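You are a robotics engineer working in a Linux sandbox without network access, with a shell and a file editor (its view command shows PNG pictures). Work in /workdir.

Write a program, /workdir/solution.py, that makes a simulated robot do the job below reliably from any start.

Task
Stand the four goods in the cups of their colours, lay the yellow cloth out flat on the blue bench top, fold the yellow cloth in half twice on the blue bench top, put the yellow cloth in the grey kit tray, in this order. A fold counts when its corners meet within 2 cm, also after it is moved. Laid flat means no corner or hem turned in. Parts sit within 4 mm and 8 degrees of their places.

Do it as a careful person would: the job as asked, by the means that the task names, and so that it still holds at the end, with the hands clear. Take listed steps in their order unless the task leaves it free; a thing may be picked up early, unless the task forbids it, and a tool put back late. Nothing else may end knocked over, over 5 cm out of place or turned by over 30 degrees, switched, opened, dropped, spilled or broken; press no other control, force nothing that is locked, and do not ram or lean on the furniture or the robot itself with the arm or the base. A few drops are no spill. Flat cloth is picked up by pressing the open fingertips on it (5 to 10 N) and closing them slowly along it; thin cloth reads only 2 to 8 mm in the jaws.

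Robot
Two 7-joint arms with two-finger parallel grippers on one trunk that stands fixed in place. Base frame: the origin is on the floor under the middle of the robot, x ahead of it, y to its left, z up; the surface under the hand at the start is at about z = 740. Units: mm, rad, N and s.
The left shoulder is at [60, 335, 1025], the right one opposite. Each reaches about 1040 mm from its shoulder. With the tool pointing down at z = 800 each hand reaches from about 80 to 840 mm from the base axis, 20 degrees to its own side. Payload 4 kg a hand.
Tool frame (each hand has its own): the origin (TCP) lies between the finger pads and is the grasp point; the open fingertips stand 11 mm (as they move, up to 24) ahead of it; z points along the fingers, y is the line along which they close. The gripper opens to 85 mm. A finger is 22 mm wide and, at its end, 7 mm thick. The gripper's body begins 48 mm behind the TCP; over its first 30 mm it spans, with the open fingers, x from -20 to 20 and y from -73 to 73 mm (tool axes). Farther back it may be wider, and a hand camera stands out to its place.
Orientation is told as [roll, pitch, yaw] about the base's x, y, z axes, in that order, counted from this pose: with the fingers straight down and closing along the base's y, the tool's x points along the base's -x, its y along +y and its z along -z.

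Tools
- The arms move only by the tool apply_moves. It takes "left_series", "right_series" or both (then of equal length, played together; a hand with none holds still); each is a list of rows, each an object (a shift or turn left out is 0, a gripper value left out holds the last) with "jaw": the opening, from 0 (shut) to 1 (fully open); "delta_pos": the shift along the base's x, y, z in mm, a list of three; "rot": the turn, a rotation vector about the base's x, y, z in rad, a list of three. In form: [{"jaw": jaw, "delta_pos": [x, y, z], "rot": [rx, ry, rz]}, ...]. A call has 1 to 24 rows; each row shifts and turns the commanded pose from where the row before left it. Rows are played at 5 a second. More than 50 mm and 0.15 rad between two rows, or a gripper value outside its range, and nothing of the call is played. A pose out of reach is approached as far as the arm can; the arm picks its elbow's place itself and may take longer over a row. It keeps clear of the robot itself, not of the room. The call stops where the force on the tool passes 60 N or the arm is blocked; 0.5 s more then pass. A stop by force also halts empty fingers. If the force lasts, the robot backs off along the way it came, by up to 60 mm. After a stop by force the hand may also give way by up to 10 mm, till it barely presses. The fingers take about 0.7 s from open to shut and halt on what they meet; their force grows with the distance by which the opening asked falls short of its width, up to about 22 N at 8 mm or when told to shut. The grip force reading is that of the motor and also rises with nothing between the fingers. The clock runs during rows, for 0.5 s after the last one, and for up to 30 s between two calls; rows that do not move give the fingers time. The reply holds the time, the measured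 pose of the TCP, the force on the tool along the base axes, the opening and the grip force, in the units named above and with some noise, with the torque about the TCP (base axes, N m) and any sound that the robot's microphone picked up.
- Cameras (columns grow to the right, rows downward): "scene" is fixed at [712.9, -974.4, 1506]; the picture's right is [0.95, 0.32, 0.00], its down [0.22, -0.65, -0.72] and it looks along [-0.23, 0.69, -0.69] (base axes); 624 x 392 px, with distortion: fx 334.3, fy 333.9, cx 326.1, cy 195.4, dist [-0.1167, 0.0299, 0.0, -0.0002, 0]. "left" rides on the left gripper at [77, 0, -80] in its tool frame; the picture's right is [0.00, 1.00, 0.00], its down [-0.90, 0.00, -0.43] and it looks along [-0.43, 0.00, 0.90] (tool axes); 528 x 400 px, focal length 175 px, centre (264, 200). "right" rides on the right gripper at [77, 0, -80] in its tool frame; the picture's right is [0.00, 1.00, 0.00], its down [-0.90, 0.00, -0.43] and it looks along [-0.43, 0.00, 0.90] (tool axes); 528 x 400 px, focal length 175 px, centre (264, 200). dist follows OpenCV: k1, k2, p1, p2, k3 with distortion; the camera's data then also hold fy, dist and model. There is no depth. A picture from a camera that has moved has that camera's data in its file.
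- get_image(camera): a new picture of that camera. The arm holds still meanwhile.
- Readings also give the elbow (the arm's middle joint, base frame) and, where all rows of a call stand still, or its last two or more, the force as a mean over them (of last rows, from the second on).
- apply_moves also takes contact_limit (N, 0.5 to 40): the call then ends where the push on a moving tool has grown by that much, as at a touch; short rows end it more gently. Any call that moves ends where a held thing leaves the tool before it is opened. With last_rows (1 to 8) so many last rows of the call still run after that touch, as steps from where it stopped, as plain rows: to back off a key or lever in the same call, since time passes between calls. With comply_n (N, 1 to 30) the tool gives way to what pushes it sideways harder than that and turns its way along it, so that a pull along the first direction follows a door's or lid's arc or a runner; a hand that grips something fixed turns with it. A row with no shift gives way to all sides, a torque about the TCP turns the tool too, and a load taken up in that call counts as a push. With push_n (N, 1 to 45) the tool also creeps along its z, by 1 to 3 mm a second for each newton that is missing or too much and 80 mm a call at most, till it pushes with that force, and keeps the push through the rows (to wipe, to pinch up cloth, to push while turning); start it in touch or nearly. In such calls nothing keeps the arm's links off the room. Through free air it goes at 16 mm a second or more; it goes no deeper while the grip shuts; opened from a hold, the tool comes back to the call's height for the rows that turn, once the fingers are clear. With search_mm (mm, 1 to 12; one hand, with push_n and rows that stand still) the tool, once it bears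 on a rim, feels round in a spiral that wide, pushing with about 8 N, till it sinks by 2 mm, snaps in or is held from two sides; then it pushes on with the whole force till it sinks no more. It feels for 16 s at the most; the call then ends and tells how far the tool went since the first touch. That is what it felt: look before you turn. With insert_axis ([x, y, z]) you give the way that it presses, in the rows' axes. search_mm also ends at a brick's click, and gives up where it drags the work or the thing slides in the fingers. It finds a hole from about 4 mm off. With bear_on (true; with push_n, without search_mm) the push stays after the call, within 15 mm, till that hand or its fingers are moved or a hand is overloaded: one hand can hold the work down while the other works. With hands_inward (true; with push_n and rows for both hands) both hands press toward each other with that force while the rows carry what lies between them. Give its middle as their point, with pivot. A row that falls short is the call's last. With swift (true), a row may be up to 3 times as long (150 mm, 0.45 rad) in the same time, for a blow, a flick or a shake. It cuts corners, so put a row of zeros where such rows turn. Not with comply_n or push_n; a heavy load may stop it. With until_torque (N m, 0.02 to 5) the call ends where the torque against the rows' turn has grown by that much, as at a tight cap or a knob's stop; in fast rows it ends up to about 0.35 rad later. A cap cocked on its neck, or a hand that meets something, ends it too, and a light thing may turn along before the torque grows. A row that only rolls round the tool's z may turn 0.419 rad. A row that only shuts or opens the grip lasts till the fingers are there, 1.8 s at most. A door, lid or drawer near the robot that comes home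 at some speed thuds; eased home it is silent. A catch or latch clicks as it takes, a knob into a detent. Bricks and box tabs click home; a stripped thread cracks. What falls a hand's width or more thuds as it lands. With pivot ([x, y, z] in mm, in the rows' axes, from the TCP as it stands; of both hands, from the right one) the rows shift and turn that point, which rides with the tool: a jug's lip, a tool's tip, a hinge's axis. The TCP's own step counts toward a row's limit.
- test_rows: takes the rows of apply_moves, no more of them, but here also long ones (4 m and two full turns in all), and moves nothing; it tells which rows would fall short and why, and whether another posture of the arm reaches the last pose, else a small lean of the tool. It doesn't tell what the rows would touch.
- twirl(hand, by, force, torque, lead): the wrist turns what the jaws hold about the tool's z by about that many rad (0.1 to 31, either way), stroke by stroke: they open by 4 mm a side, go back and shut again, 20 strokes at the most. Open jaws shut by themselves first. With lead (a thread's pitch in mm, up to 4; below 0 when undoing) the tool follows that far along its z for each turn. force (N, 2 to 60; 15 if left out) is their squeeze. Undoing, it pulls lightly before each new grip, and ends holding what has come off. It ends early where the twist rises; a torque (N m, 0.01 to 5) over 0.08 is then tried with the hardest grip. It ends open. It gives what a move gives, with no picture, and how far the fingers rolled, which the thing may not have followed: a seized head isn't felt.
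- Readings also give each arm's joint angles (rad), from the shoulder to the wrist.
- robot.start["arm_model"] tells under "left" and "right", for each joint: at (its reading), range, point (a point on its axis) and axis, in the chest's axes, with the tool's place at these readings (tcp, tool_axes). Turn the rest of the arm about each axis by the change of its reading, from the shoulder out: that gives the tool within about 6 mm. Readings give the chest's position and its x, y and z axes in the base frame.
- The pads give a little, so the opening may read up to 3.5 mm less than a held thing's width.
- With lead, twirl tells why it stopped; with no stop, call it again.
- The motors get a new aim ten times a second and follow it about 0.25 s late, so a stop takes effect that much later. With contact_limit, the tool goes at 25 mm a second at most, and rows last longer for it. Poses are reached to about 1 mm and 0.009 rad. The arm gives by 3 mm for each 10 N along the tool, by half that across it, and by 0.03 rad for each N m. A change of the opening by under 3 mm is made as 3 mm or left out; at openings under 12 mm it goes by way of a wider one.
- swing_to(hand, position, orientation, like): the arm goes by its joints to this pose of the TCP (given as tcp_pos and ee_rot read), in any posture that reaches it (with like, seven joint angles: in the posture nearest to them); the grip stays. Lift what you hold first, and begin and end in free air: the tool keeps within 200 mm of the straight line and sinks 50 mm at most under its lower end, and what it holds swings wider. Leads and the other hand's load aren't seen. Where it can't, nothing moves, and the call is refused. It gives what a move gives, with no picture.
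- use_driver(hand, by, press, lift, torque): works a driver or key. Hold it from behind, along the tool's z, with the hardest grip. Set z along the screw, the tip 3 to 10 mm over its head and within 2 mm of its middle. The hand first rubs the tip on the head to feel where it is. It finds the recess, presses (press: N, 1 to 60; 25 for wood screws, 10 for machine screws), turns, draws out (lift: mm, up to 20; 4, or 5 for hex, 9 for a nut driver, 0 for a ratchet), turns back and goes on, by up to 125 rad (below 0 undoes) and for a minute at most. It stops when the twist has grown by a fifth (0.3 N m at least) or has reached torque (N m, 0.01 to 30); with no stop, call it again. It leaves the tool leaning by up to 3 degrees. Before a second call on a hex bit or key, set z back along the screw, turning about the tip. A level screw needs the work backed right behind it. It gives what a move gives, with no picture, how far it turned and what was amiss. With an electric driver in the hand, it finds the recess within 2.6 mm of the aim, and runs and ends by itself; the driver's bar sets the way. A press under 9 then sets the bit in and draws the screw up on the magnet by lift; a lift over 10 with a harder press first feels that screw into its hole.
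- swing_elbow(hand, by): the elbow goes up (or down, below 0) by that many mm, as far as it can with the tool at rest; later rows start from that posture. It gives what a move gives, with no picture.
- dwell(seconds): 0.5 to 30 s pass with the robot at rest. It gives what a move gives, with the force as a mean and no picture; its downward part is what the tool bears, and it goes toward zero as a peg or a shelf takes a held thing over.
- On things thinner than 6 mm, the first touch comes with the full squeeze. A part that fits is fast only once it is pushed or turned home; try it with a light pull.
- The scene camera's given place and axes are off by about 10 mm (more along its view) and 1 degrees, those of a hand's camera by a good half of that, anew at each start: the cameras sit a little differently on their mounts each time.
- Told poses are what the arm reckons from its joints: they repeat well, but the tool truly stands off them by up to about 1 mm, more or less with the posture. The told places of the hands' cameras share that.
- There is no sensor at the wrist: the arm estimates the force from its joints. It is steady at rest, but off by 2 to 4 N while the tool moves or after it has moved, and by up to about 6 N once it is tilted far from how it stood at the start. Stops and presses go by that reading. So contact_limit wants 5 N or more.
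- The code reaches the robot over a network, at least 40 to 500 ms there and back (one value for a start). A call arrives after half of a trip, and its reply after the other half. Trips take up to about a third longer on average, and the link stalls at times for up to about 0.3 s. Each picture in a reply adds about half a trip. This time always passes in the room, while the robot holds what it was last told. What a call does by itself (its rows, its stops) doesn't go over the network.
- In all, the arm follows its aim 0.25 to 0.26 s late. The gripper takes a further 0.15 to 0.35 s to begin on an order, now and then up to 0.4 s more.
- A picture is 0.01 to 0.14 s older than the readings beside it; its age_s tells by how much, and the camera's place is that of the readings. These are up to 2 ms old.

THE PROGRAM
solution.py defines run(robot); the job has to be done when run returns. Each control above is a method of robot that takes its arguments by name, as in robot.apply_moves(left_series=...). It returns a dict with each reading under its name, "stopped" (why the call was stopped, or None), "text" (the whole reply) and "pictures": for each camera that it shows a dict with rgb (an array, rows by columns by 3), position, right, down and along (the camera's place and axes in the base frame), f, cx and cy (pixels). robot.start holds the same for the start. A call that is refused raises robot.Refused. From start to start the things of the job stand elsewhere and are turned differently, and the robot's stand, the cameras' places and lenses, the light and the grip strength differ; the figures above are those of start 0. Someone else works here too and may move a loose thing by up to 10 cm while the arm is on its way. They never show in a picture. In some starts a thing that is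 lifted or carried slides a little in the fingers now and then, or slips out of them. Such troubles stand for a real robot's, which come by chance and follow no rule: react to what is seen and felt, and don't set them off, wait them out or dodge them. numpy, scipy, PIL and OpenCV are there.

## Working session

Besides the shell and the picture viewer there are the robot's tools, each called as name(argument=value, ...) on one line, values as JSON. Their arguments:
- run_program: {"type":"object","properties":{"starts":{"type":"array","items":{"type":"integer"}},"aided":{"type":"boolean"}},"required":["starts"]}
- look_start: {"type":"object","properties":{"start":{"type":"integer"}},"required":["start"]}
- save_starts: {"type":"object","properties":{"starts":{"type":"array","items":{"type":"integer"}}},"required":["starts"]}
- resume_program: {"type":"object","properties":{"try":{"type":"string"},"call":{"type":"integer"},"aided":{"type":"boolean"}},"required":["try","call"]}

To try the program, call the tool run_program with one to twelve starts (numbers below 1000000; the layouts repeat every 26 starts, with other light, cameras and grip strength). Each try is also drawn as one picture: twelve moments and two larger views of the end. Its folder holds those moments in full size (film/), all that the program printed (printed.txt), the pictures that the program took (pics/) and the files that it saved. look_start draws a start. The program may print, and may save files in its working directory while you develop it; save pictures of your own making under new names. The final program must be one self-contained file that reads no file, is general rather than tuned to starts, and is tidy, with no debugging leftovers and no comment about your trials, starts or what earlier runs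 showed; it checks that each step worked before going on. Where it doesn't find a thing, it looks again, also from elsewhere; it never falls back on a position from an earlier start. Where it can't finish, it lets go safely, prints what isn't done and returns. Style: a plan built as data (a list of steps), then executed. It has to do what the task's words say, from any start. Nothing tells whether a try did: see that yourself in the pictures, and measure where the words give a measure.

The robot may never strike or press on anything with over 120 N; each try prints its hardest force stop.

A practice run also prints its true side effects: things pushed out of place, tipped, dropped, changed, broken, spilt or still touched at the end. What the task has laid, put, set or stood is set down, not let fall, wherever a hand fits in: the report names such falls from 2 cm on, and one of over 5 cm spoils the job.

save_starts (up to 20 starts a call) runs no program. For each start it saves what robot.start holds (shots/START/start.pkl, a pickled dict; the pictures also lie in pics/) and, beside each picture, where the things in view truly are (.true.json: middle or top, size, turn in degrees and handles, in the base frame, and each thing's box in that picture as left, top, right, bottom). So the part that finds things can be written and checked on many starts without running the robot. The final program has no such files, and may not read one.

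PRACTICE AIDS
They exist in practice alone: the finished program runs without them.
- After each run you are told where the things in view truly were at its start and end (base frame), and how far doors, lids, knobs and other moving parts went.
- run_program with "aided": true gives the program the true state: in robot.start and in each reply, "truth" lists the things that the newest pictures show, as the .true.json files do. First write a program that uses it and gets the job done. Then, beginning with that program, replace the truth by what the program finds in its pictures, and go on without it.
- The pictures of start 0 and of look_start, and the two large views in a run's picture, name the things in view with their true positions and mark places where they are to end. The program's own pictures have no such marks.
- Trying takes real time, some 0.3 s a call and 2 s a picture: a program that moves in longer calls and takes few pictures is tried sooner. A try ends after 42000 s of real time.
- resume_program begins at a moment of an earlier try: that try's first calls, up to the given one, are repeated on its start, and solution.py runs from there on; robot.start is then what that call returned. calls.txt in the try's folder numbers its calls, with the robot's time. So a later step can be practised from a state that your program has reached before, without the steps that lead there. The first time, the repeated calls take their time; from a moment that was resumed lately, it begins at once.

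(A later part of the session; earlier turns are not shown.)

```bash
cd /workdir && cat src/72_cloth_hands.py src/90_plan.py
```

```text
# ---------------------------------------------------------------- handling the cloth

# The fingers close across the yaw, from the opening, while the hand shifts by the level vector draw.
# The hand leans away from the other one by the splay, and while it closes, back from the draw by the tilt.
Grip = namedtuple("Grip", "xy yaw opening draw splay tilt", defaults=(np.zeros(2), 0.0, 0.0))
# A place on the hands' way: the middle between them, their height, the heading from the right hand to the left one,
# and how many mm a row they go there.
Stop = namedtuple("Stop", "middle height heading step", defaults=(25,))


class Lay(namedtuple("Lay", "stops direction over_edge")):
    """The way on which hanging cloth is laid down, the direction in which it is pulled at the end,
    and whether it is drawn over the bench's edge."""

    @property
    def end(self):
        return self.stops[-1].middle

    @property
    def heading(self):
        return self.stops[-1].heading


STAND_FRONT = 160.0    # the robot's own stand reaches this far ahead
PUSH = 7.0             # newtons with which the fingertips press on the cloth

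PARKED = {"left": Pose(np.array([470.0, 360.0, 950.0]), tool(np.pi), JAW_MAX),
          "right": Pose(np.array([460.0, -450.0, 950.0]), tool(-2.6), JAW_MAX)}
RETREATS = {"left": [(0, 0, 0), (-170, 10, 50), (130, 10, 200)], "right": [(0, 0, 0), (-100, -260, 30)]}


def reaching(hand, tip, yaw, jaw=0.0, splay=np.zeros(2), level=False, closest=279.0):
    """The pose with the fingertips at tip, leant from or toward the shoulder as far as the arm requires;
    if level, only in the way that keeps both fingertips at one height."""
    outward = unit((tip - SHOULDER[hand])[:2]) if posture(hand, tip, FINGERS_DOWN).span > 450 else along(np.pi)
    if level:
        outward = along(yaw) * np.copysign(1.0, along(yaw) @ outward)
    poses = []
    for lean in np.arange(0.0, 0.6 if level else 1.2, 0.04):
        rot = tool(yaw, 0.0, splay + lean * outward)
        pose = Pose(tip - rot[:, 2] * fingertip(jaw), rot, jaw)
        arm = posture(hand, pose.pos, rot)
        slack = min(714 - arm.span, arm.span - closest, 200 * (1.88 - arm.bend), 200 * (arm.bend - 0.33))
        if slack > 0:
            return pose
        poses.append((slack - 20 * lean, pose))
    return max(poses, key=lambda option: option[0])[1]


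def slant(pose):
    return float(np.arccos(np.clip(-pose.rot[2, 2], -1, 1)))


def overhead(xy, distance):
    """A pose from which the left hand's camera sees what lies round xy, clear of its own fingers."""
    outward = xy - SHOULDER["left"][:2]
    xy = xy + max(380 - norm(outward), 0) * unit(outward)
    for lean in np.arange(0.0, 0.7, 0.05):
        rot = tool(np.pi, 0.0, lean * unit(outward))
        pose = Pose(at(xy, BENCH_Z) - rot @ np.array([77 - 0.1 * distance, 0, distance - 80]), rot, JAW_MAX)
        if ease("left", pose.pos, rot) > 0:
            break
    return pose


def look_at_cloth(job, label="seen"):
    """Find the whole outline of the cloth, first where it is expected and then along the bench."""
    job.unwind()
    bench, xy, outline = job.bench, job.cloth_place, None
    places = [np.array([(bench.near + bench.far) / 2 - 60, bench.left - y]) for y in (300, 550, 750)]
    for distance in (420, 460, 500, 500, 500, 500):
        xy = np.clip(xy, [300, -200], [720, bench.left - 200])
        job.shift(with_parked({"left": overhead(xy, distance)}))
        outline, whole = trace_cloth(job.look("left"))
        if whole or not outline and not places:
            break
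        xy = outline.middle if outline else places.pop(0)
    if not outline:
        raise Trouble("the cloth was not found")
    job.cloth, job.cloth_place = outline, outline.middle
    debug_tell(job, label, job.cloth)


def cloth_room(job, points):
    """How far points lie inside the part of the bench where the hands can work on the cloth."""
    cups = np.array([job.tray.cup(colour) for colour in CUPS])
    to_cups = np.linalg.norm(points[..., None, :] - cups, axis=-1).min(-1)
    return np.min([(job.bench.margins(points) - [20, 60, 12, 130]).min(-1), job.tray.distance(points) - 40, to_cups - 95], 0)


def clearance(job, poses):
    """How far the hands in these poses stay from the tray, the goods and the walls, less a margin."""
    points = job.obstacles()
    return min(min(hand_gap(pose, points[np.linalg.norm(points - pose.pos, axis=1) < 220]), job.wall_gap(pose) - 10) - 8
               for pose in poses)


def plan_landings(job, angles, span, width, length, travels, signs=(1, -1), wish=None):
    """Lays with these headings that have room on the bench, those that are easiest to reach first. They pull the
    cloth along while lowering it, at first so gently that the bench draws its lower edge back. The function wish
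    adds costs for the places where they might end."""
    bench = job.bench
    ends = np.stack(np.meshgrid(np.arange(max(bench.near, 255), bench.far, 10.0), np.arange(-200, 420, 10.0)), -1).reshape(-1, 2)
    border = np.array([(a, b) for a in np.linspace(0, 1, 6) for b in np.linspace(-0.5, 0.5, 5) if a in (0, 1) or abs(b) == 0.5])
    options = []
    for angle, sign, travel in itertools.product(angles, signs, travels):
        line, direction = along(angle), sign * across(along(angle))
        # The cloth's lower edge first touches the bench some way after the start.
        swept = ends[:, None] + (15 - border[:, :1] * (0.9 * travel + 15)) * direction + border[:, 1:] * width * line
        cost = 4 * np.maximum(-cloth_room(job, swept).min(1), 0) + 0.6 * (max(travels) - travel) + 100 * abs(angle - angles[0])
        for hand, (back, most) in itertools.product(HANDS, ((0, 690), (0.8 * travel, 760), (travel, 820))):
            tips = ends - back * direction + SIDE[hand] * span / 2 * line
            distance = np.linalg.norm(tips - SHOULDER[hand][:2], axis=1)
            cost += (0.5 * np.maximum(distance - most, 0) + 0.03 * distance) * (1 if span else 0.3)
            cost += 0.5 * np.maximum(400 - distance, 0) + 2 * np.maximum(260 - tips[:, 0], 0)
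            cost += 4 * np.maximum(138 - bench.margins(tips)[:, 1], 0)
        if wish:
            cost += wish(ends, direction)
        knee = 0.7 * length
        bend = min(1.15 * knee, 0.62 * travel)
        way = [(travel, length + 15, 40), (bend, knee, 25), ((bend + 25) / 2, knee / 2 + 14, 25), (25, 25, 25), (0, 11, 15)]
        stops = [Stop(ends[cost.argmin()] - back * direction, height, angle, step) for back, height, step in way]
        options.append((cost.min(), Lay(stops, direction, False)))
    return [lay for _, lay in sorted(options, key=lambda option: option[0])]


def plan_drags(job, width, length, margins):
    """Lays that lower the cloth in front of the bench and draw it up over the edge, which keeps it taut all the way,
    until it lies a margin inside."""
    near, lays = job.bench.near, []
    drop = near - min(50.0, (near - STAND_FRONT) / 2)
    swept = np.array([(x, y) for x in np.linspace(near + 20, near + length + 30, 10) for y in (-width / 2, width / 2)])
    lanes = [y for y in np.arange(0.0, 400, 10) if cloth_room(job, swept + [0, y]).min() > -10]
    for y, margin in itertools.product(lanes[:7:6], margins):
        end = near + length + margin
        way = [(drop, length + 15, 40), (drop, length - 50, 25), (near - 5, 30, 30), (end - 15, 16, 20), (end, 11, 20)]
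        lays.append(Lay([Stop(np.array([x, y]), height, np.pi / 2, step) for x, height, step in way], along(0.0), True))
    return lays


class Hold:
    """Grips for one hand or both, and the poses in which the hands carry the cloth by them."""

    def __init__(self, grips):
        self.grips, self.slack = grips, 0.0
        self.level_below = 28.0     # below this height both fingertips of a hand stay level
        tips = {hand: grip.xy + grip.draw for hand, grip in grips.items()}
        line = tips["left"] - tips["right"] if len(grips) == 2 else np.zeros(2)
        self.middle, self.span = np.mean(list(tips.values()), 0), norm(line)
        self.heading = np.pi / 2 + wrap(heading(line) - np.pi / 2)

    def poses(self, stop, wider=0.0):
        reach = (self.span + self.slack + wider) / 2 * along(stop.heading)
        return {hand: reaching(hand, at(stop.middle + SIDE[hand] * reach, BENCH_Z + stop.height),
                               grip.yaw + stop.heading - self.heading, 0.0,
                               -SIDE[hand] * grip.splay * along(stop.heading), level=stop.height < self.level_below)
                for hand, grip in self.grips.items()}

    def leg(self, stop, wider=0.0):
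        return {**self.poses(stop, wider), "step": stop.step}

    def open_poses(self, height):
        return {hand: reaching(hand, at(grip.xy, BENCH_Z + height), grip.yaw, grip.opening,
                               grip.tilt * unit(grip.draw) - SIDE[hand] * grip.splay * along(self.heading), level=True)
                for hand, grip in self.grips.items()}

    def comfort(self, job, lay):
        """How well the arms can take these grips and make the lay with them; below 0 they cannot."""
        first, taken = lay.stops[0], self.open_poses(5)
        aloft = [self.poses(Stop((self.middle + first.middle) / 2, 150, (self.heading + first.heading) / 2)),
                 self.poses(first._replace(height=200))]
        low = [self.poses(stop) for stop in lay.stops if stop.height <= 30]
        comforts = [ease(hand, pose.pos, pose.rot) for poses in [taken] + low for hand, pose in poses.items()]
        comforts += [3 * clearance(job, poses.values()) for poses in (taken, aloft[1], low[0], low[-1])]
        comforts += [3 * (job.bench.left - 85 - posture("left", *poses["left"][:2]).elbow[1]) for poses in [taken] + low]
        comforts += [roll_room(hand, [poses[hand] for poses in [taken] + aloft + low]) for hand in self.grips]
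        if len(self.grips) == 2:
            others = [hovering(taken), self.poses(Stop(self.middle, 60, self.heading))]
            comforts += [2 * arm_gap(poses) for poses in [taken, low[0], low[-1]] + aloft + others]
        return min(comforts) + 0.02 * np.minimum(comforts, 150).mean()


def best_hold(job, grips, lays_for):
    """Share two grips out to the hands, or give one to the left, and turn each hand the way that suits it best.
    Returns the hold, the first of its lays that the arms can make, and their comfort."""
    options = []
    for order in itertools.permutations(grips):
        hold = Hold(dict(zip(HANDS, order)))
        if abs(hold.heading - np.pi / 2) > 1.9:
            continue
        flipped = [Hold({hand: grip._replace(yaw=grip.yaw + flip) for hand, grip, flip in zip(HANDS, order, flips)})
                  for flips in itertools.product((0, np.pi), repeat=len(grips))]
        for lay in lays_for(hold)[:8]:
            options.append(max(((each, lay, each.comfort(job, lay)) for each in flipped), key=lambda option: option[2]))
            if options[-1][2] > 0:
                break
    return max(options, key=lambda option: (option[2] > 0 and option[1].over_edge, option[2]))


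def holding(job):
    return [hand for hand in HANDS if 0.7 < job.arms.opening(hand) < 18]


def hovering(poses):
    """The poses raised over the goods, with the hands a little farther apart."""
    return {hand: pose._replace(pos=pose.pos + [0, 30 * SIDE[hand] * (len(poses) - 1), 145]) for hand, pose in poses.items()}


def with_parked(poses, *later):
    """These poses, and for a hand that has none a place out of the other's way, also at its later poses."""
    def gap(parked):
        return min(70.0, *(arm_gap({**parked, **each}) for low in (poses, *later) for each in (low, hovering(low))))

    places = [{hand: PARKED[hand]._replace(pos=PARKED[hand].pos + retreat)}
              for hand in HANDS if hand not in poses for retreat in RETREATS[hand]]
    return {**max(places, key=gap, default={}), **poses}


def lower_hands(job, poses):
    job.go({hand: pose._replace(pos=pose.pos + 40 * UP) for hand, pose in poses.items()},
           {**{hand: pose._replace(pos=pose.pos + 11 * np.sin(slant(pose)) * UP) for hand, pose in poses.items()}, "step": 15})


def approach(job, poses, *later):
    """Bring the hands from above to just over these poses, and park a hand that has none."""
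    job.shift({**with_parked(poses, *later), **hovering(poses)})
    lower_hands(job, poses)


def pinch(job, hold, push=PUSH):
    approach(job, hold.open_poses(5 + (TRAY_FLOOR_Z - BENCH_Z) * (job.tray.distance(hold.middle) < 0)))
    return gather(job, hold.grips, push)


def push_reading(job, hands, push):
    """What the hands, which touch nothing now, will read when they press with at least this force."""
    return push + float(np.clip(max(job.arms.force(hand)[2] for hand in hands), 0, 3))


def gather(job, grips, push):
    """Press the open fingertips on the cloth and close them along it. Returns whether all grips took;
    if not, the hands let go."""
    arms, push = job.arms, push_reading(job, grips, push)
    rows = int(np.ceil(max(grip.opening for grip in grips.values()) / 13))
    if arms.move(*({hand: Pose(arms.pos(hand) + share * at(grip.draw, 0.0), None, (1 - share) * grip.opening)
                    for hand, grip in grips.items()} for share in np.minimum(np.arange(rows + 3) / rows, 1)), push_n=push):
        arms.move({**{hand: Pose(jaw=0.0) for hand in grips}, "rows": 4}, push_n=push)
    debug("pinched", [arms.opening(hand) for hand in grips], [round(arms.tip(hand)[2]) for hand in grips])
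    if set(holding(job)) >= set(grips):
        return True
    open_hands(job, {hand: -at(grip.draw, 0.0)[:2] for hand, grip in grips.items()}, 50.0)
    return False


def hang_and_lay(job, hold, lay):
    """Lift the cloth until it hangs free, and lay it down."""
    first = lay.stops[0]
    legs = [hold.leg(Stop(hold.middle, 27, hold.heading), -hold.slack)]
    for share in np.linspace(0, 1, 5)[1:]:
        stop = Stop(hold.middle + share ** 2 * (first.middle - hold.middle), 50 + (first.height - 50) * min(1.5 * share, 1),
                    hold.heading + share * (first.heading - hold.heading), first.step)
        legs.append(hold.leg(stop, (share - 1) * hold.slack))
    job.overhang = lay.over_edge
    for part in (legs + [{"rows": 4}], map(hold.leg, lay.stops[1:])):
        job.go(*part)
        if set(holding(job)) != set(hold.grips):
            raise Trouble("the cloth slipped out of the fingers")
    job.overhang = False


def open_hands(job, shifts, opening):
    """Open the fingers while the hands shift by their level vectors, and lift them off."""
    here = {hand: job.arms.pos(hand) for hand in shifts}
    legs = [{hand: Pose(here[hand] + share * at(shift, 0.0), None, share * opening) for hand, shift in shifts.items()}
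            for share in (1 / 3, 2 / 3, 1, 1)]
    job.go(*legs)
    job.draw_back({**{hand: Pose(here[hand] + at(1.3 * shift, 70.0)) for hand, shift in shifts.items()}, "step": 24})


def free_hands(job):
    """Set down whatever cloth the hands still hold, where the bench is clear, and open them."""
    hands = holding(job)
    empty = [hand for hand in HANDS if hand not in hands]
    if empty:
        job.arms.move({hand: Pose(jaw=45.0) for hand in empty}, {}, {hand: job.rise(hand)[hand] for hand in empty})
    if hands:
        job.arms.move({"left": Pose(), **{hand: PARKED[hand] for hand in empty}})
        hold = Hold({hand: Grip(job.arms.tip(hand)[:2], yaw_of(job.arms.rot(hand)), 0.0, splay=0.15) for hand in hands})
        height = max(job.arms.tip(hands[0])[2] - BENCH_Z, 250.0 * job.overhang)
        if height > 70:
            lay = plan_landings(job, [np.pi / 2], 200, 300, height, [300], [1])[0]
            job.arms.move(*(hold.leg(stop._replace(heading=hold.heading)) for stop in [Stop(hold.middle, height, 0.0)] + lay.stops))
        open_hands(job, {hand: np.zeros(2) for hand in hands}, 45.0)
    job.overhang = False
    job.unwind()
# ---------------------------------------------------------------- the plan

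def stand_clear(job):
    """Check that the goods still stand in their cups, and take the hands away."""
    check_cups(job)
    if len(job.seated) < len(GOODS):
        stand_goods(job)
    job.shift(PARKED)


def leave_cloth(job):
    free_hands(job)
    look_at_cloth(job)


# After trouble in a step, the hands let go by its release and it is tried again; if the cloth is spoilt,
# the plan goes on so many steps back.
Step = namedtuple("Step", "title action release back tries")

PLAN = [
    Step("find the bench and the tray", get_bearings, Job.unwind, back=0, tries=2),
    Step("stand the four goods in their cups", stand_goods, free_carrier, back=0, tries=3),
    Step("lay the cloth out flat", spread_cloth, free_hands, back=0, tries=2),
    Step("fold the cloth in half", fold_once, leave_cloth, back=1, tries=7),
    Step("fold the cloth in half again", fold_again, leave_cloth, back=2, tries=6),
    Step("put the cloth in the tray", stow_cloth, leave_cloth, back=3, tries=5),
    Step("check the tray and stand clear", stand_clear, free_carrier, back=0, tries=2),
]


def run(robot):
    job, index, failures = Job(robot), 0, [0] * len(PLAN)
    while index < len(PLAN):
        step = PLAN[index]
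        try:
            step.action(job)
            note(f"Done: {step.title}.")
            index += 1
        except Trouble as trouble:
            note(f"Could not {step.title}: {trouble}.")
            with contextlib.suppress(Trouble):
                step.release(job)
            failures[index] += 1
            if failures[index] == step.tries:
                with contextlib.suppress(Trouble):
                    job.shift(PARKED)
                note("Not done: " + "; ".join(step.title for step in PLAN[index:]) + ".")
                return
            index -= step.back if isinstance(trouble, Spoilt) else 0
```

```bash
cd /workdir && cat src/76_fold.py
```

```text
# ---------------------------------------------------------------- folding the cloth and stowing it

PLEAT = 19.0    # height of the pleat by which the cloth is lifted for the first fold
# All layers of the folded cloth are taken by their faces, at a corner that sticks out over the bench's near edge.
OVERHANG = {CLOTH: 19.0, CLOTH / 2: 23.0}    # by the length of the cloth; much farther and the corner droops
FEED = 19.0     # it is slid on by this much once a finger lies under it
SKEW = -0.38    # the cloth is turned by this much, so that its other near corner stays on the bench
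SLOPE = 0.9        # the right hand lies this far over, with its fingers pointing left
SLOPING_PLACE = np.array([470.0, -330.0])    # here it can be laid over and set upright without its wrist passing straight
# The way of the hands in the second fold: share of the distance, height, share of the half turn, slack between them.
ARCH = [(0.03, 22, 0.03, 3), (0.15, 65, 0.2, 8), (0.33, 102, 0.38, 12), (0.5, 115, 0.52, 12),
        (0.68, 102, 0.66, 12), (0.84, 68, 0.82, 8), (0.95, 32, 0.97, 1), (1.0, 14, 1.0, -3)]
# Their way up from the bench and down into the tray: likewise, but with the distance ahead of where they start or end.
# The halves of the hanging cloth gape; drawing it in over the tray's rim closes them.
ASCENT = [(9, 22, 0.03, 3), (47, 70, 0.2, 8), (95, 120, 0.42, 10), (130, 200, 0.58, 8)]
DESCENT = [(-110, 200, 0.58, 8), (-235, 196, 0.58, 8), (-235, 165, 0.58, 8), (-190, 148, 0.6, 8), (-140, 120, 0.62, 8),
           (-90, 90, 0.66, 8), (-45, 56, 0.7, 6), (-12, 28, 0.76, 1), (0, 14, 0.8, -3)]
# The tries at pinching the crease: how far from its end, how deep, and with how many newtons.
SCOOPS = [(19.0, 27.0, 12.0), (21.0, 32.0, 15.0), (23.0, 38.0, 18.0)]


class Sheet(namedtuple("Sheet", "near_open far_open far_crease near_crease")):
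    """The corners of folded cloth that lies with its last crease on the left."""

    @classmethod
    def seen(cls, job):
        side, axis = job.crease, -across(job.crease)
        tips = [job.cloth.tips[job.cloth.corner_toward(a * axis + b * side)] for a, b in ((1, -1), (1, 1), (-1, 1))]
        return cls(job.cloth.points[np.argmin(job.cloth.points @ (axis + side))], *tips)

    @classmethod
    def planned(cls, job, y, length):
        corner, axis = np.array([job.bench.near - OVERHANG[length], y]), along(SKEW)
        return cls(*(corner + a * length * axis + b * CLOTH / 2 * across(axis) for a, b in ((0, 0), (1, 0), (1, 1), (0, 1))))

    @property
    def axis(self):
        return unit(self.far_open + self.far_crease - self.near_open - self.near_crease)

    def fed(self, distance):
        return Sheet(*(np.array(self) - distance * self.axis))

    @property
    def middle(self):
        return np.mean(self, 0)

    def bite(self, bench):
        """Where the tip of the finger under the overhanging corner belongs."""
        x = bench.near - 15
        return np.array([x, self.near_open[1] + (x - self.near_open[0]) * np.tan(heading(self.axis)) + (20 if norm(self.far_open - self.near_open) > 0.75 * CLOTH else 24)])

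    def crease_grip(self, inset, depth, outline=None):
        """The grip in which one finger stands on the cloth while the other sweeps the crease up against it, and its pose.
        That finger holds the better the less the hand leans."""
        side, point, opening = across(self.axis), self.near_crease + inset * self.axis, depth + 13
        if outline:
            offsets = outline.points - point
            point = point + side * (offsets[np.abs(offsets @ self.axis) < 11] @ side).max(initial=-20.0)
        grip = Grip(point + (opening / 2 - depth) * side, heading(self.axis) + np.pi, opening, -opening / 2 * side)
        return grip, reaching("left", at(grip.xy, BENCH_Z + 6), grip.yaw, opening, level=True, closest=256.0)


def aslant(tip, jaw, yaw=np.pi, way=np.pi / 2, slope=SLOPE):
    """The pose with the fingers sloping down toward a heading, and the tip of the lower finger's pad at tip."""
    rot = tool(yaw, 0.0, slope * along(way))
    return Pose(tip + jaw / 2 * rot[:, 1] * np.sign(rot[2, 1]) - fingertip(jaw) * rot[:, 2], rot, jaw)


def check_folds(outline, length, leeway=0.0):
    """Layers that do not lie on each other make the outline too large or ragged, and crumpled ones too small."""
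    excess = np.sort(np.linalg.norm(np.roll(outline.tips, -1, 0) - outline.tips, axis=1)) - np.repeat([CLOTH / 2, length], 2)
    debug("size?", outline.spread, excess, outline.corner_gaps, outline.raggedness)
    if max(excess.max() - 16, -25 - excess.min(), outline.corner_gaps.max() - 17) > leeway + VAR["lee"] * (length < CLOTH):
        raise Spoilt("the folds are uneven")


def plan_first_fold(job):
    """The lift by both ends of the cloth's middle line, or None if the arms cannot make it."""
    sides = np.roll(job.cloth.frame, -1, 0) - job.cloth.frame
    grips = side_grips(job.cloth, int(abs(sides[0, 1]) > abs(sides[1, 1])), 0.5, 12.0, 2 * PLEAT)
    hold, lay, comfort = best_hold(job, grips, lambda _: plan_drags(job, CLOTH, CLOTH / 2 - PLEAT + 15, [15]))
    return Lift("fold", hold, lay) if comfort >= 0 else None


def fold_once(job):
    """Lift the cloth so that it hangs in two equal halves, lay it down like that, and check its new size."""
    lift = is_square(job.cloth) and plan_first_fold(job)
    if not lift:
        raise Spoilt("the cloth does not lie ready")
    _, hold, lay = lift
    debug_hold(hold, lay)
    if not pinch(job, hold, 9.0 + 4 * job.missed_folds):
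        job.missed_folds += 1
        raise Spoilt("the fingers missed the cloth")
    hold = Hold({hand: grip._replace(xy=job.arms.tip(hand)[:2]) for hand, grip in hold.grips.items()})
    hang_and_lay(job, hold, lay)
    open_hands(job, dict.fromkeys(HANDS, 28 * lay.direction), 50.0)
    job.go({hand: Pose(job.arms.pos(hand) + at(SIDE[hand] * 50 * along(lay.heading), 50.0)) for hand in HANDS})
    job.cloth_place, job.crease = lay.end - 55 * lay.direction, lay.direction
    look_at_cloth(job, "folded")
    check_folds(job.cloth, CLOTH)


def slide_path(job, grips, goal, angle):
    """The poses of hands that press on the cloth while its middle goes to the goal and it turns by the angle."""
    middle = job.cloth.middle
    return [{hand: reaching(hand, at(middle + share * (goal - middle) + turned(grip.xy - middle, share * angle), BENCH_Z + 7),
                            grip.yaw + share * angle, grip.opening, level=True) for hand, grip in grips.items()}
            for share in np.linspace(0, 1, 2 + int(abs(angle) / 0.27))]


def plan_slide(job, goals, angle):
    """The goal, preferably the first, and the path that suit the arms best. Long cloth buckles if one hand turns it
    or pushes much of it ahead, so it is turned by two hands and slid by its leading part."""
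    def comfort(option):
        goal, path = option
        corners = goal + turned(job.cloth.frame - middle, angle)
        limits = [60.0 + 10 * ("left" in path[0]), 3 * clearance(job, [*path[0].values(), *path[-1].values()]),
                  3 * cloth_room(job, corners + [60, 0]).min() + 80]
        limits += [roll_room(hand, [poses[hand] for poses in path]) for hand in path[0]]
        limits += [2 * arm_gap(poses) for poses in path if len(poses) == 2]
        return min(limits) - 200 * max(slant(pose) for poses in path for pose in poses.values()) - 0.05 * norm(goal - goals[0])

    middle, axis, long = job.cloth.middle, across(job.crease), job.cloth.spread > 0.37
    if long and angle:
        spots = [dict(zip(HANDS, (middle + reach * axis, middle - reach * axis))) for reach in (102, -102)]
    else:
        spots = [{hand: middle + long * 40 * (unit(goals[0] - middle) @ axis) ** 3 * axis} for hand in HANDS]
    holds = [{hand: Grip(xy, heading(job.crease) + flip, 76.0) for (hand, xy), flip in zip(spot.items(), flips)}
             for spot in spots for flips in itertools.product((0, np.pi), repeat=len(spot))]
    return max(((goal, slide_path(job, grips, goal, angle)) for goal in goals for grips in holds), key=comfort)


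def press_along(job, path):
    """Press the open fingertips on the cloth just below them, and slide it along the path."""
    push = push_reading(job, path[0], 6.0)
    job.go({**dict.fromkeys(path[0], Pose()), "rows": 8}, push_n=push)
    sunk = {hand: (job.arms.tip(hand)[2] - BENCH_Z - 7) * UP for hand in path[0]}
    job.go(*({**{hand: Pose(pose.pos + sunk[hand], pose.rot) for hand, pose in poses.items()}, "step": 15, "rows": 3}
             for poses in path[1:]), {}, push_n=push)
    job.draw_back({hand: Pose(job.arms.pos(hand) + 60 * UP) for hand in path[0]})


def slide_cloth(job, goals, angle):
    """Slide the folded cloth, as it is, to one of the goals, turning it by the angle."""
    job.cloth_place, path = plan_slide(job, goals, angle)
    approach(job, path[0], path[-1])
    press_along(job, path)
    look_at_cloth(job, "turned")
    job.crease = job.cloth.side_point(job.cloth.side_toward(-turned(job.crease, 0.9 * angle)))[1]


def present_corner(job, length):
    """Slide the cloth until its open corner overhangs the bench's edge, at the place that suits the arms best.
    Returns its corners and how far it remains to be fed."""
    goal = max((Sheet.planned(job, y, length) for y in np.arange(0.0, 270, 10)), key=lambda sheet: edge_comfort(job, sheet))
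    for _ in range(6):
        check_folds(job.cloth, length, 10.0)
        sheet = Sheet.seen(job)
        angle, shift = wrap(SKEW - heading(sheet.axis)), goal.near_open - sheet.near_open
        debug("present", angle, shift, edge_comfort(job, goal))
        if abs(angle) > 0.12:
            places = [goal.middle + [x, y] for x in (25, 75, 125) for y in (0, -40)]
            slide_cloth(job, places, np.clip(angle - 0.02, -1.9, 1.9))
        elif not -6 < shift[0] < 11 or abs(shift[1]) > 15:
            slide_cloth(job, [job.cloth.middle + shift + 3 * unit(shift)], 0.0)
        else:
            return sheet, FEED - shift[0]
    raise Trouble("the cloth could not be slid to the bench's edge")


def glance(job, sheet):
    """Trace the cloth again while the right hand stays at its corner."""
    job.go({"left": overhead(sheet.middle, 440)}, {})
    job.cloth = trace_cloth(job.look("left"))[0] or job.cloth


def feed_corner(job, sheet, distance):
    """Slide the cloth farther out over the edge with the left hand. Returns its corners; the far ones show how far it went."""
    for _ in range(3):
        spot = sheet.near_open + 100 * sheet.axis + 100 * across(sheet.axis)
        path = [{"left": reaching("left", at(spot - way * sheet.axis, BENCH_Z + 7), heading(sheet.axis) + np.pi, 76.0, level=True)}
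                for way in (0, distance + 3)]
        job.go(hovering(path[0]))
        lower_hands(job, path[0])
        press_along(job, path)
        glance(job, sheet)
        seen = Sheet.seen(job)
        way = (sheet.far_open - seen.far_open) @ sheet.axis
        debug("fed", distance, way, seen.near_open - sheet.fed(way).near_open)
        sheet, distance = seen._replace(near_open=sheet.fed(way).near_open), distance - way
        if distance < 6:
            break
    return sheet


def take_corner(job, sheet, feed, thickness):
    """Pass the right hand's lower finger under the overhanging corner from the side, feed the cloth out over it and shut
    the fingers, whose opening tells whether they hold all layers. Returns where the cloth's corners were last."""
    def pose(x, y, z, jaw=66.0):
        return aslant(at(bite + [x, y], BENCH_Z + z), jaw)

    bite = sheet.bite(job.bench)
    job.shift(PARKED)
    high = above(pose(-7, -58, 30))
    job.go(*job.travel("right", high._replace(pos=at(SLOPING_PLACE, high.pos[2]))),
           {"right": Pose(np.maximum(high.pos, [420, -np.inf, 0]))}, {"right": high})
    way = [(-7, -58, 30, 48), (-7, -58, -26, 15), (-7, -3, -26, 12), (-5, -1, -17, 10), (0, 0, -15, 10)]
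    job.go(*({"right": pose(x, y, z), "step": step} for x, y, z, step in way))
    debug_look(job, "", "under")
    sheet = feed_corner(job, sheet, feed)
    debug_look(job, "right", "fed")
    job.go(*({"right": pose(0, 0, 3, jaw), "step": 10} for jaw in np.linspace(66.0, 0.0, 6)), {"rows": 4})
    debug_look(job, "right", "taken")
    if not thickness < job.arms.opening("right") < 18:
        slip_out(job, ["right"])
        raise Trouble("the fingers missed the corner")
    return sheet


def take_crease(job, sheet):
    """Pinch the near end of the cloth's crease with the left hand. Returns where the fingertips of both hands are then."""
    for inset, depth, push in SCOOPS:
        grip, pose = sheet.crease_grip(inset, depth, job.cloth)
        job.go(hovering({"left": pose}))
        lower_hands(job, {"left": pose})
        if gather(job, {"left": grip}, push):
            debug_look(job, "left", "pinched")
            return np.array([job.arms.tip(hand)[:2] for hand in HANDS])
        glance(job, sheet)
    slip_out(job, ["right"])
    raise Trouble("the fingers missed the crease")


def slip_out(job, hands=HANDS):
    """Open sloping hands a little, without moving their lower fingers, and draw these out from under the cloth."""
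    here = {hand: job.pose(hand) for hand in hands}
    loose = {hand: Pose(pos + 7 * rot[:, 1] * np.sign(rot[2, 1]), rot, jaw + 14) for hand, (pos, rot, jaw) in here.items()}
    out = {hand: pos - 42 * unit(rot[:, 2] + 0.15 * UP) for hand, (pos, rot, _) in loose.items()}
    debug_look(job, "right left", "down")
    job.go(loose, {"rows": 3})
    job.draw_back({**{hand: Pose(out[hand]) for hand in hands}, "step": 10})
    debug_look(job, "right", "out")
    job.draw_back({hand: Pose(out[hand] + 60 * UP) for hand in hands})
    debug_look(job, "right", "up")
    job.go({hand: job.rise(hand)[hand] for hand in hands})


def carrying(tips, height, rolled, slack, skew, bearing, slopes):
    """The leg to where the hands hold the near corners at these tips, rolled over by a share of half a turn and leaning
    outward by their slopes. The cloth pointed along the skew when they took it, and now points along the bearing."""
    side, veer = across(along(bearing)), bearing - skew + rolled * max(2 * skew, -0.6)
    left, right = at(tips + np.outer([-slack / 2, slack / 2], side), height)
    return {"left": reaching("left", left + 4 * UP, bearing + (1 + 0.9 * rolled) * np.pi, 0.0, -slopes[0] * side),
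            "right": reaching("right", right, (1 - rolled) * np.pi + veer, 0.0, slopes[1] * across(along(veer))), "step": 20}


def carry_corners(job, legs):
    job.go(*legs, {})
    if len(holding(job)) < 2:
        raise Spoilt("the cloth slipped out of the fingers")


def arch_legs(sheet, starts):
    """The legs on which the hands take the near corners from these places over to the far ones, turning them upside down.
    The cloth lands somewhat toward its open side, which they allow for."""
    skew = heading(sheet.axis)
    edges = ((sheet.near_crease, sheet.far_crease), (sheet.near_open, sheet.far_open))
    trips = np.array([((near + far - 2 * start) @ unit(far - near) + VAR["trip"]) * unit(far - near) + VAR["bias"] * across(sheet.axis)
                      for start, (near, far) in zip(starts, edges)])
    return [carrying(starts + share * trips, BENCH_Z + height, rolled, slack, skew, skew,
                     (np.interp(share, (0, 0.33, 0.68, 0.95), (0, 0.45, 0.45, 0.7)), SLOPE))
            for share, height, rolled, slack in ARCH]


def edge_comfort(job, sheet):
    """How well the hands can take the near corners of cloth that lies like this, and turn them over. The left one
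    pinches best when it stands upright; of good places, those nearer to the tray are better."""
    grip, pinching = sheet.fed(FEED).crease_grip(*SCOOPS[0][:2])
    under = [aslant(at(sheet.bite(job.bench) + [-12, y], BENCH_Z), 50.0) for y in (-55, 0)]
    legs = arch_legs(sheet.fed(FEED), np.array([grip.xy + grip.draw, sheet.bite(job.bench)]))
    taking = min(15.0, 3 * cloth_room(job, np.array(sheet) + [70, 0]).min(), 3 * clearance(job, under),
                 *(ease("right", pose.pos, pose.rot) for pose in under))
    turning = min(3 * clearance(job, [leg[hand] for leg in legs for hand in HANDS]),
                  *(ease(hand, leg[hand].pos, leg[hand].rot) + 30 for leg in legs for hand in HANDS))
    return min(taking - 0.02 * sheet.near_open[1], turning) - 60 * slant(pinching)


def fold_again(job):
    """Take both near corners, carry them over and lay them on the far ones."""
    sheet = take_corner(job, *present_corner(job, CLOTH), 1.9)
    carry_corners(job, arch_legs(sheet, take_crease(job, sheet)))
    slip_out(job)
    job.go({"right": Pose(at(SLOPING_PLACE, job.arms.pos("right")[2]))})
    job.cloth_place = sheet.middle + CLOTH / 4 * sheet.axis
    look_at_cloth(job, "folded")
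    check_folds(job.cloth, CLOTH / 2)


def plan_stow(job, sheet, starts):
    """The legs on which the hands lift the folded cloth by its near corners, and those on which they lay it in the tray.
    There they lean outward as far as the tray and the goods leave room, so that the corners they hold come down flat."""
    def descent(aside, slopes):
        ends = job.tray.point(CLOTH_BAY, 0) + turned(turned(starts - sheet.middle, -skew) * [-1, 1] + [0, aside], bearing)
        return [carrying(ends + ahead * along(bearing), TRAY_FLOOR_Z + height, rolled, slack, skew, bearing,
                         (slopes[0], np.interp(height, (28, 190), (slopes[1], SLOPE)))) for ahead, height, rolled, slack in DESCENT]

    def merit(option):
        aside, slopes = option
        legs = descent(aside, slopes)
        room = clearance(job, [leg[hand]._replace(jaw=10.0) for leg in legs for hand in HANDS])
        eases = [ease(hand, leg[hand].pos, leg[hand].rot) for leg in legs for hand in HANDS]
        eases += [200 * (posture(hand, leg[hand].pos, leg[hand].rot).bend - 0.55) for leg in legs for hand in HANDS]
        eases += [roll_room(hand, [leg[hand] for leg in ascent + legs]) for hand in HANDS]
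        gap = arm_gap({hand: legs[-1][hand] for hand in HANDS})
        return min(0.0, 3 * room + 10, 2 * gap - 50, *eases) + 10 * slopes[0] + 20 * slopes[1] - 0.3 * abs(aside)

    skew, bearing = heading(sheet.axis), wrap(4 * job.tray.yaw) / 4
    ascent = [carrying(starts + ahead * sheet.axis, BENCH_Z + height, rolled, slack, skew, skew, (0.6 * rolled, SLOPE))
              for ahead, height, rolled, slack in ASCENT]
    aside, slopes = max(itertools.product((0, 12, -12), itertools.product((0.55, 0.3, 0.1), repeat=2)), key=merit)
    debug("stow", aside, slopes, merit((aside, slopes)))
    return ascent, descent(aside, slopes)


def carry_to_tray(job):
    """Take the folded cloth by its near corners, lift it and lay it in the tray's bay."""
    sheet, feed = present_corner(job, CLOTH / 2)
    job.shift(PARKED)
    find_tray(job)
    sheet = take_corner(job, sheet, feed, 3.1)
    ascent, descent = plan_stow(job, sheet, take_crease(job, sheet))
    carry_corners(job, ascent)
    debug_look(job, "right left", "hanging")
    job.cloth_place = job.tray.point(CLOTH_BAY, 0)
    carry_corners(job, descent[:2] + [{"rows": 3}])
    debug_look(job, "right", "over")
    carry_corners(job, descent[2:])
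    slip_out(job)
    job.go({"left": PARKED["left"]})


def stow_cloth(job):
    """Put the folded cloth in the tray, and check that all of it lies there, still folded."""
    if job.tray.distance(job.cloth.middle) > 0:
        carry_to_tray(job)
    bay = job.tray.point(CLOTH_BAY, 0)
    outline, _ = trace_cloth(job.look_from("right", viewpoint("right", bay, 930.0, facing("right", bay, 2.9))), TRAY_FLOOR_Z + 5)
    debug_tell(job, "stowed", outline)
    debug_near(job, outline, TRAY_FLOOR_Z)
    if not outline or job.tray.distance(outline.points).max() > 0:
        raise Spoilt("the cloth is not all in the tray")
    check_folds(outline, CLOTH / 2)
```

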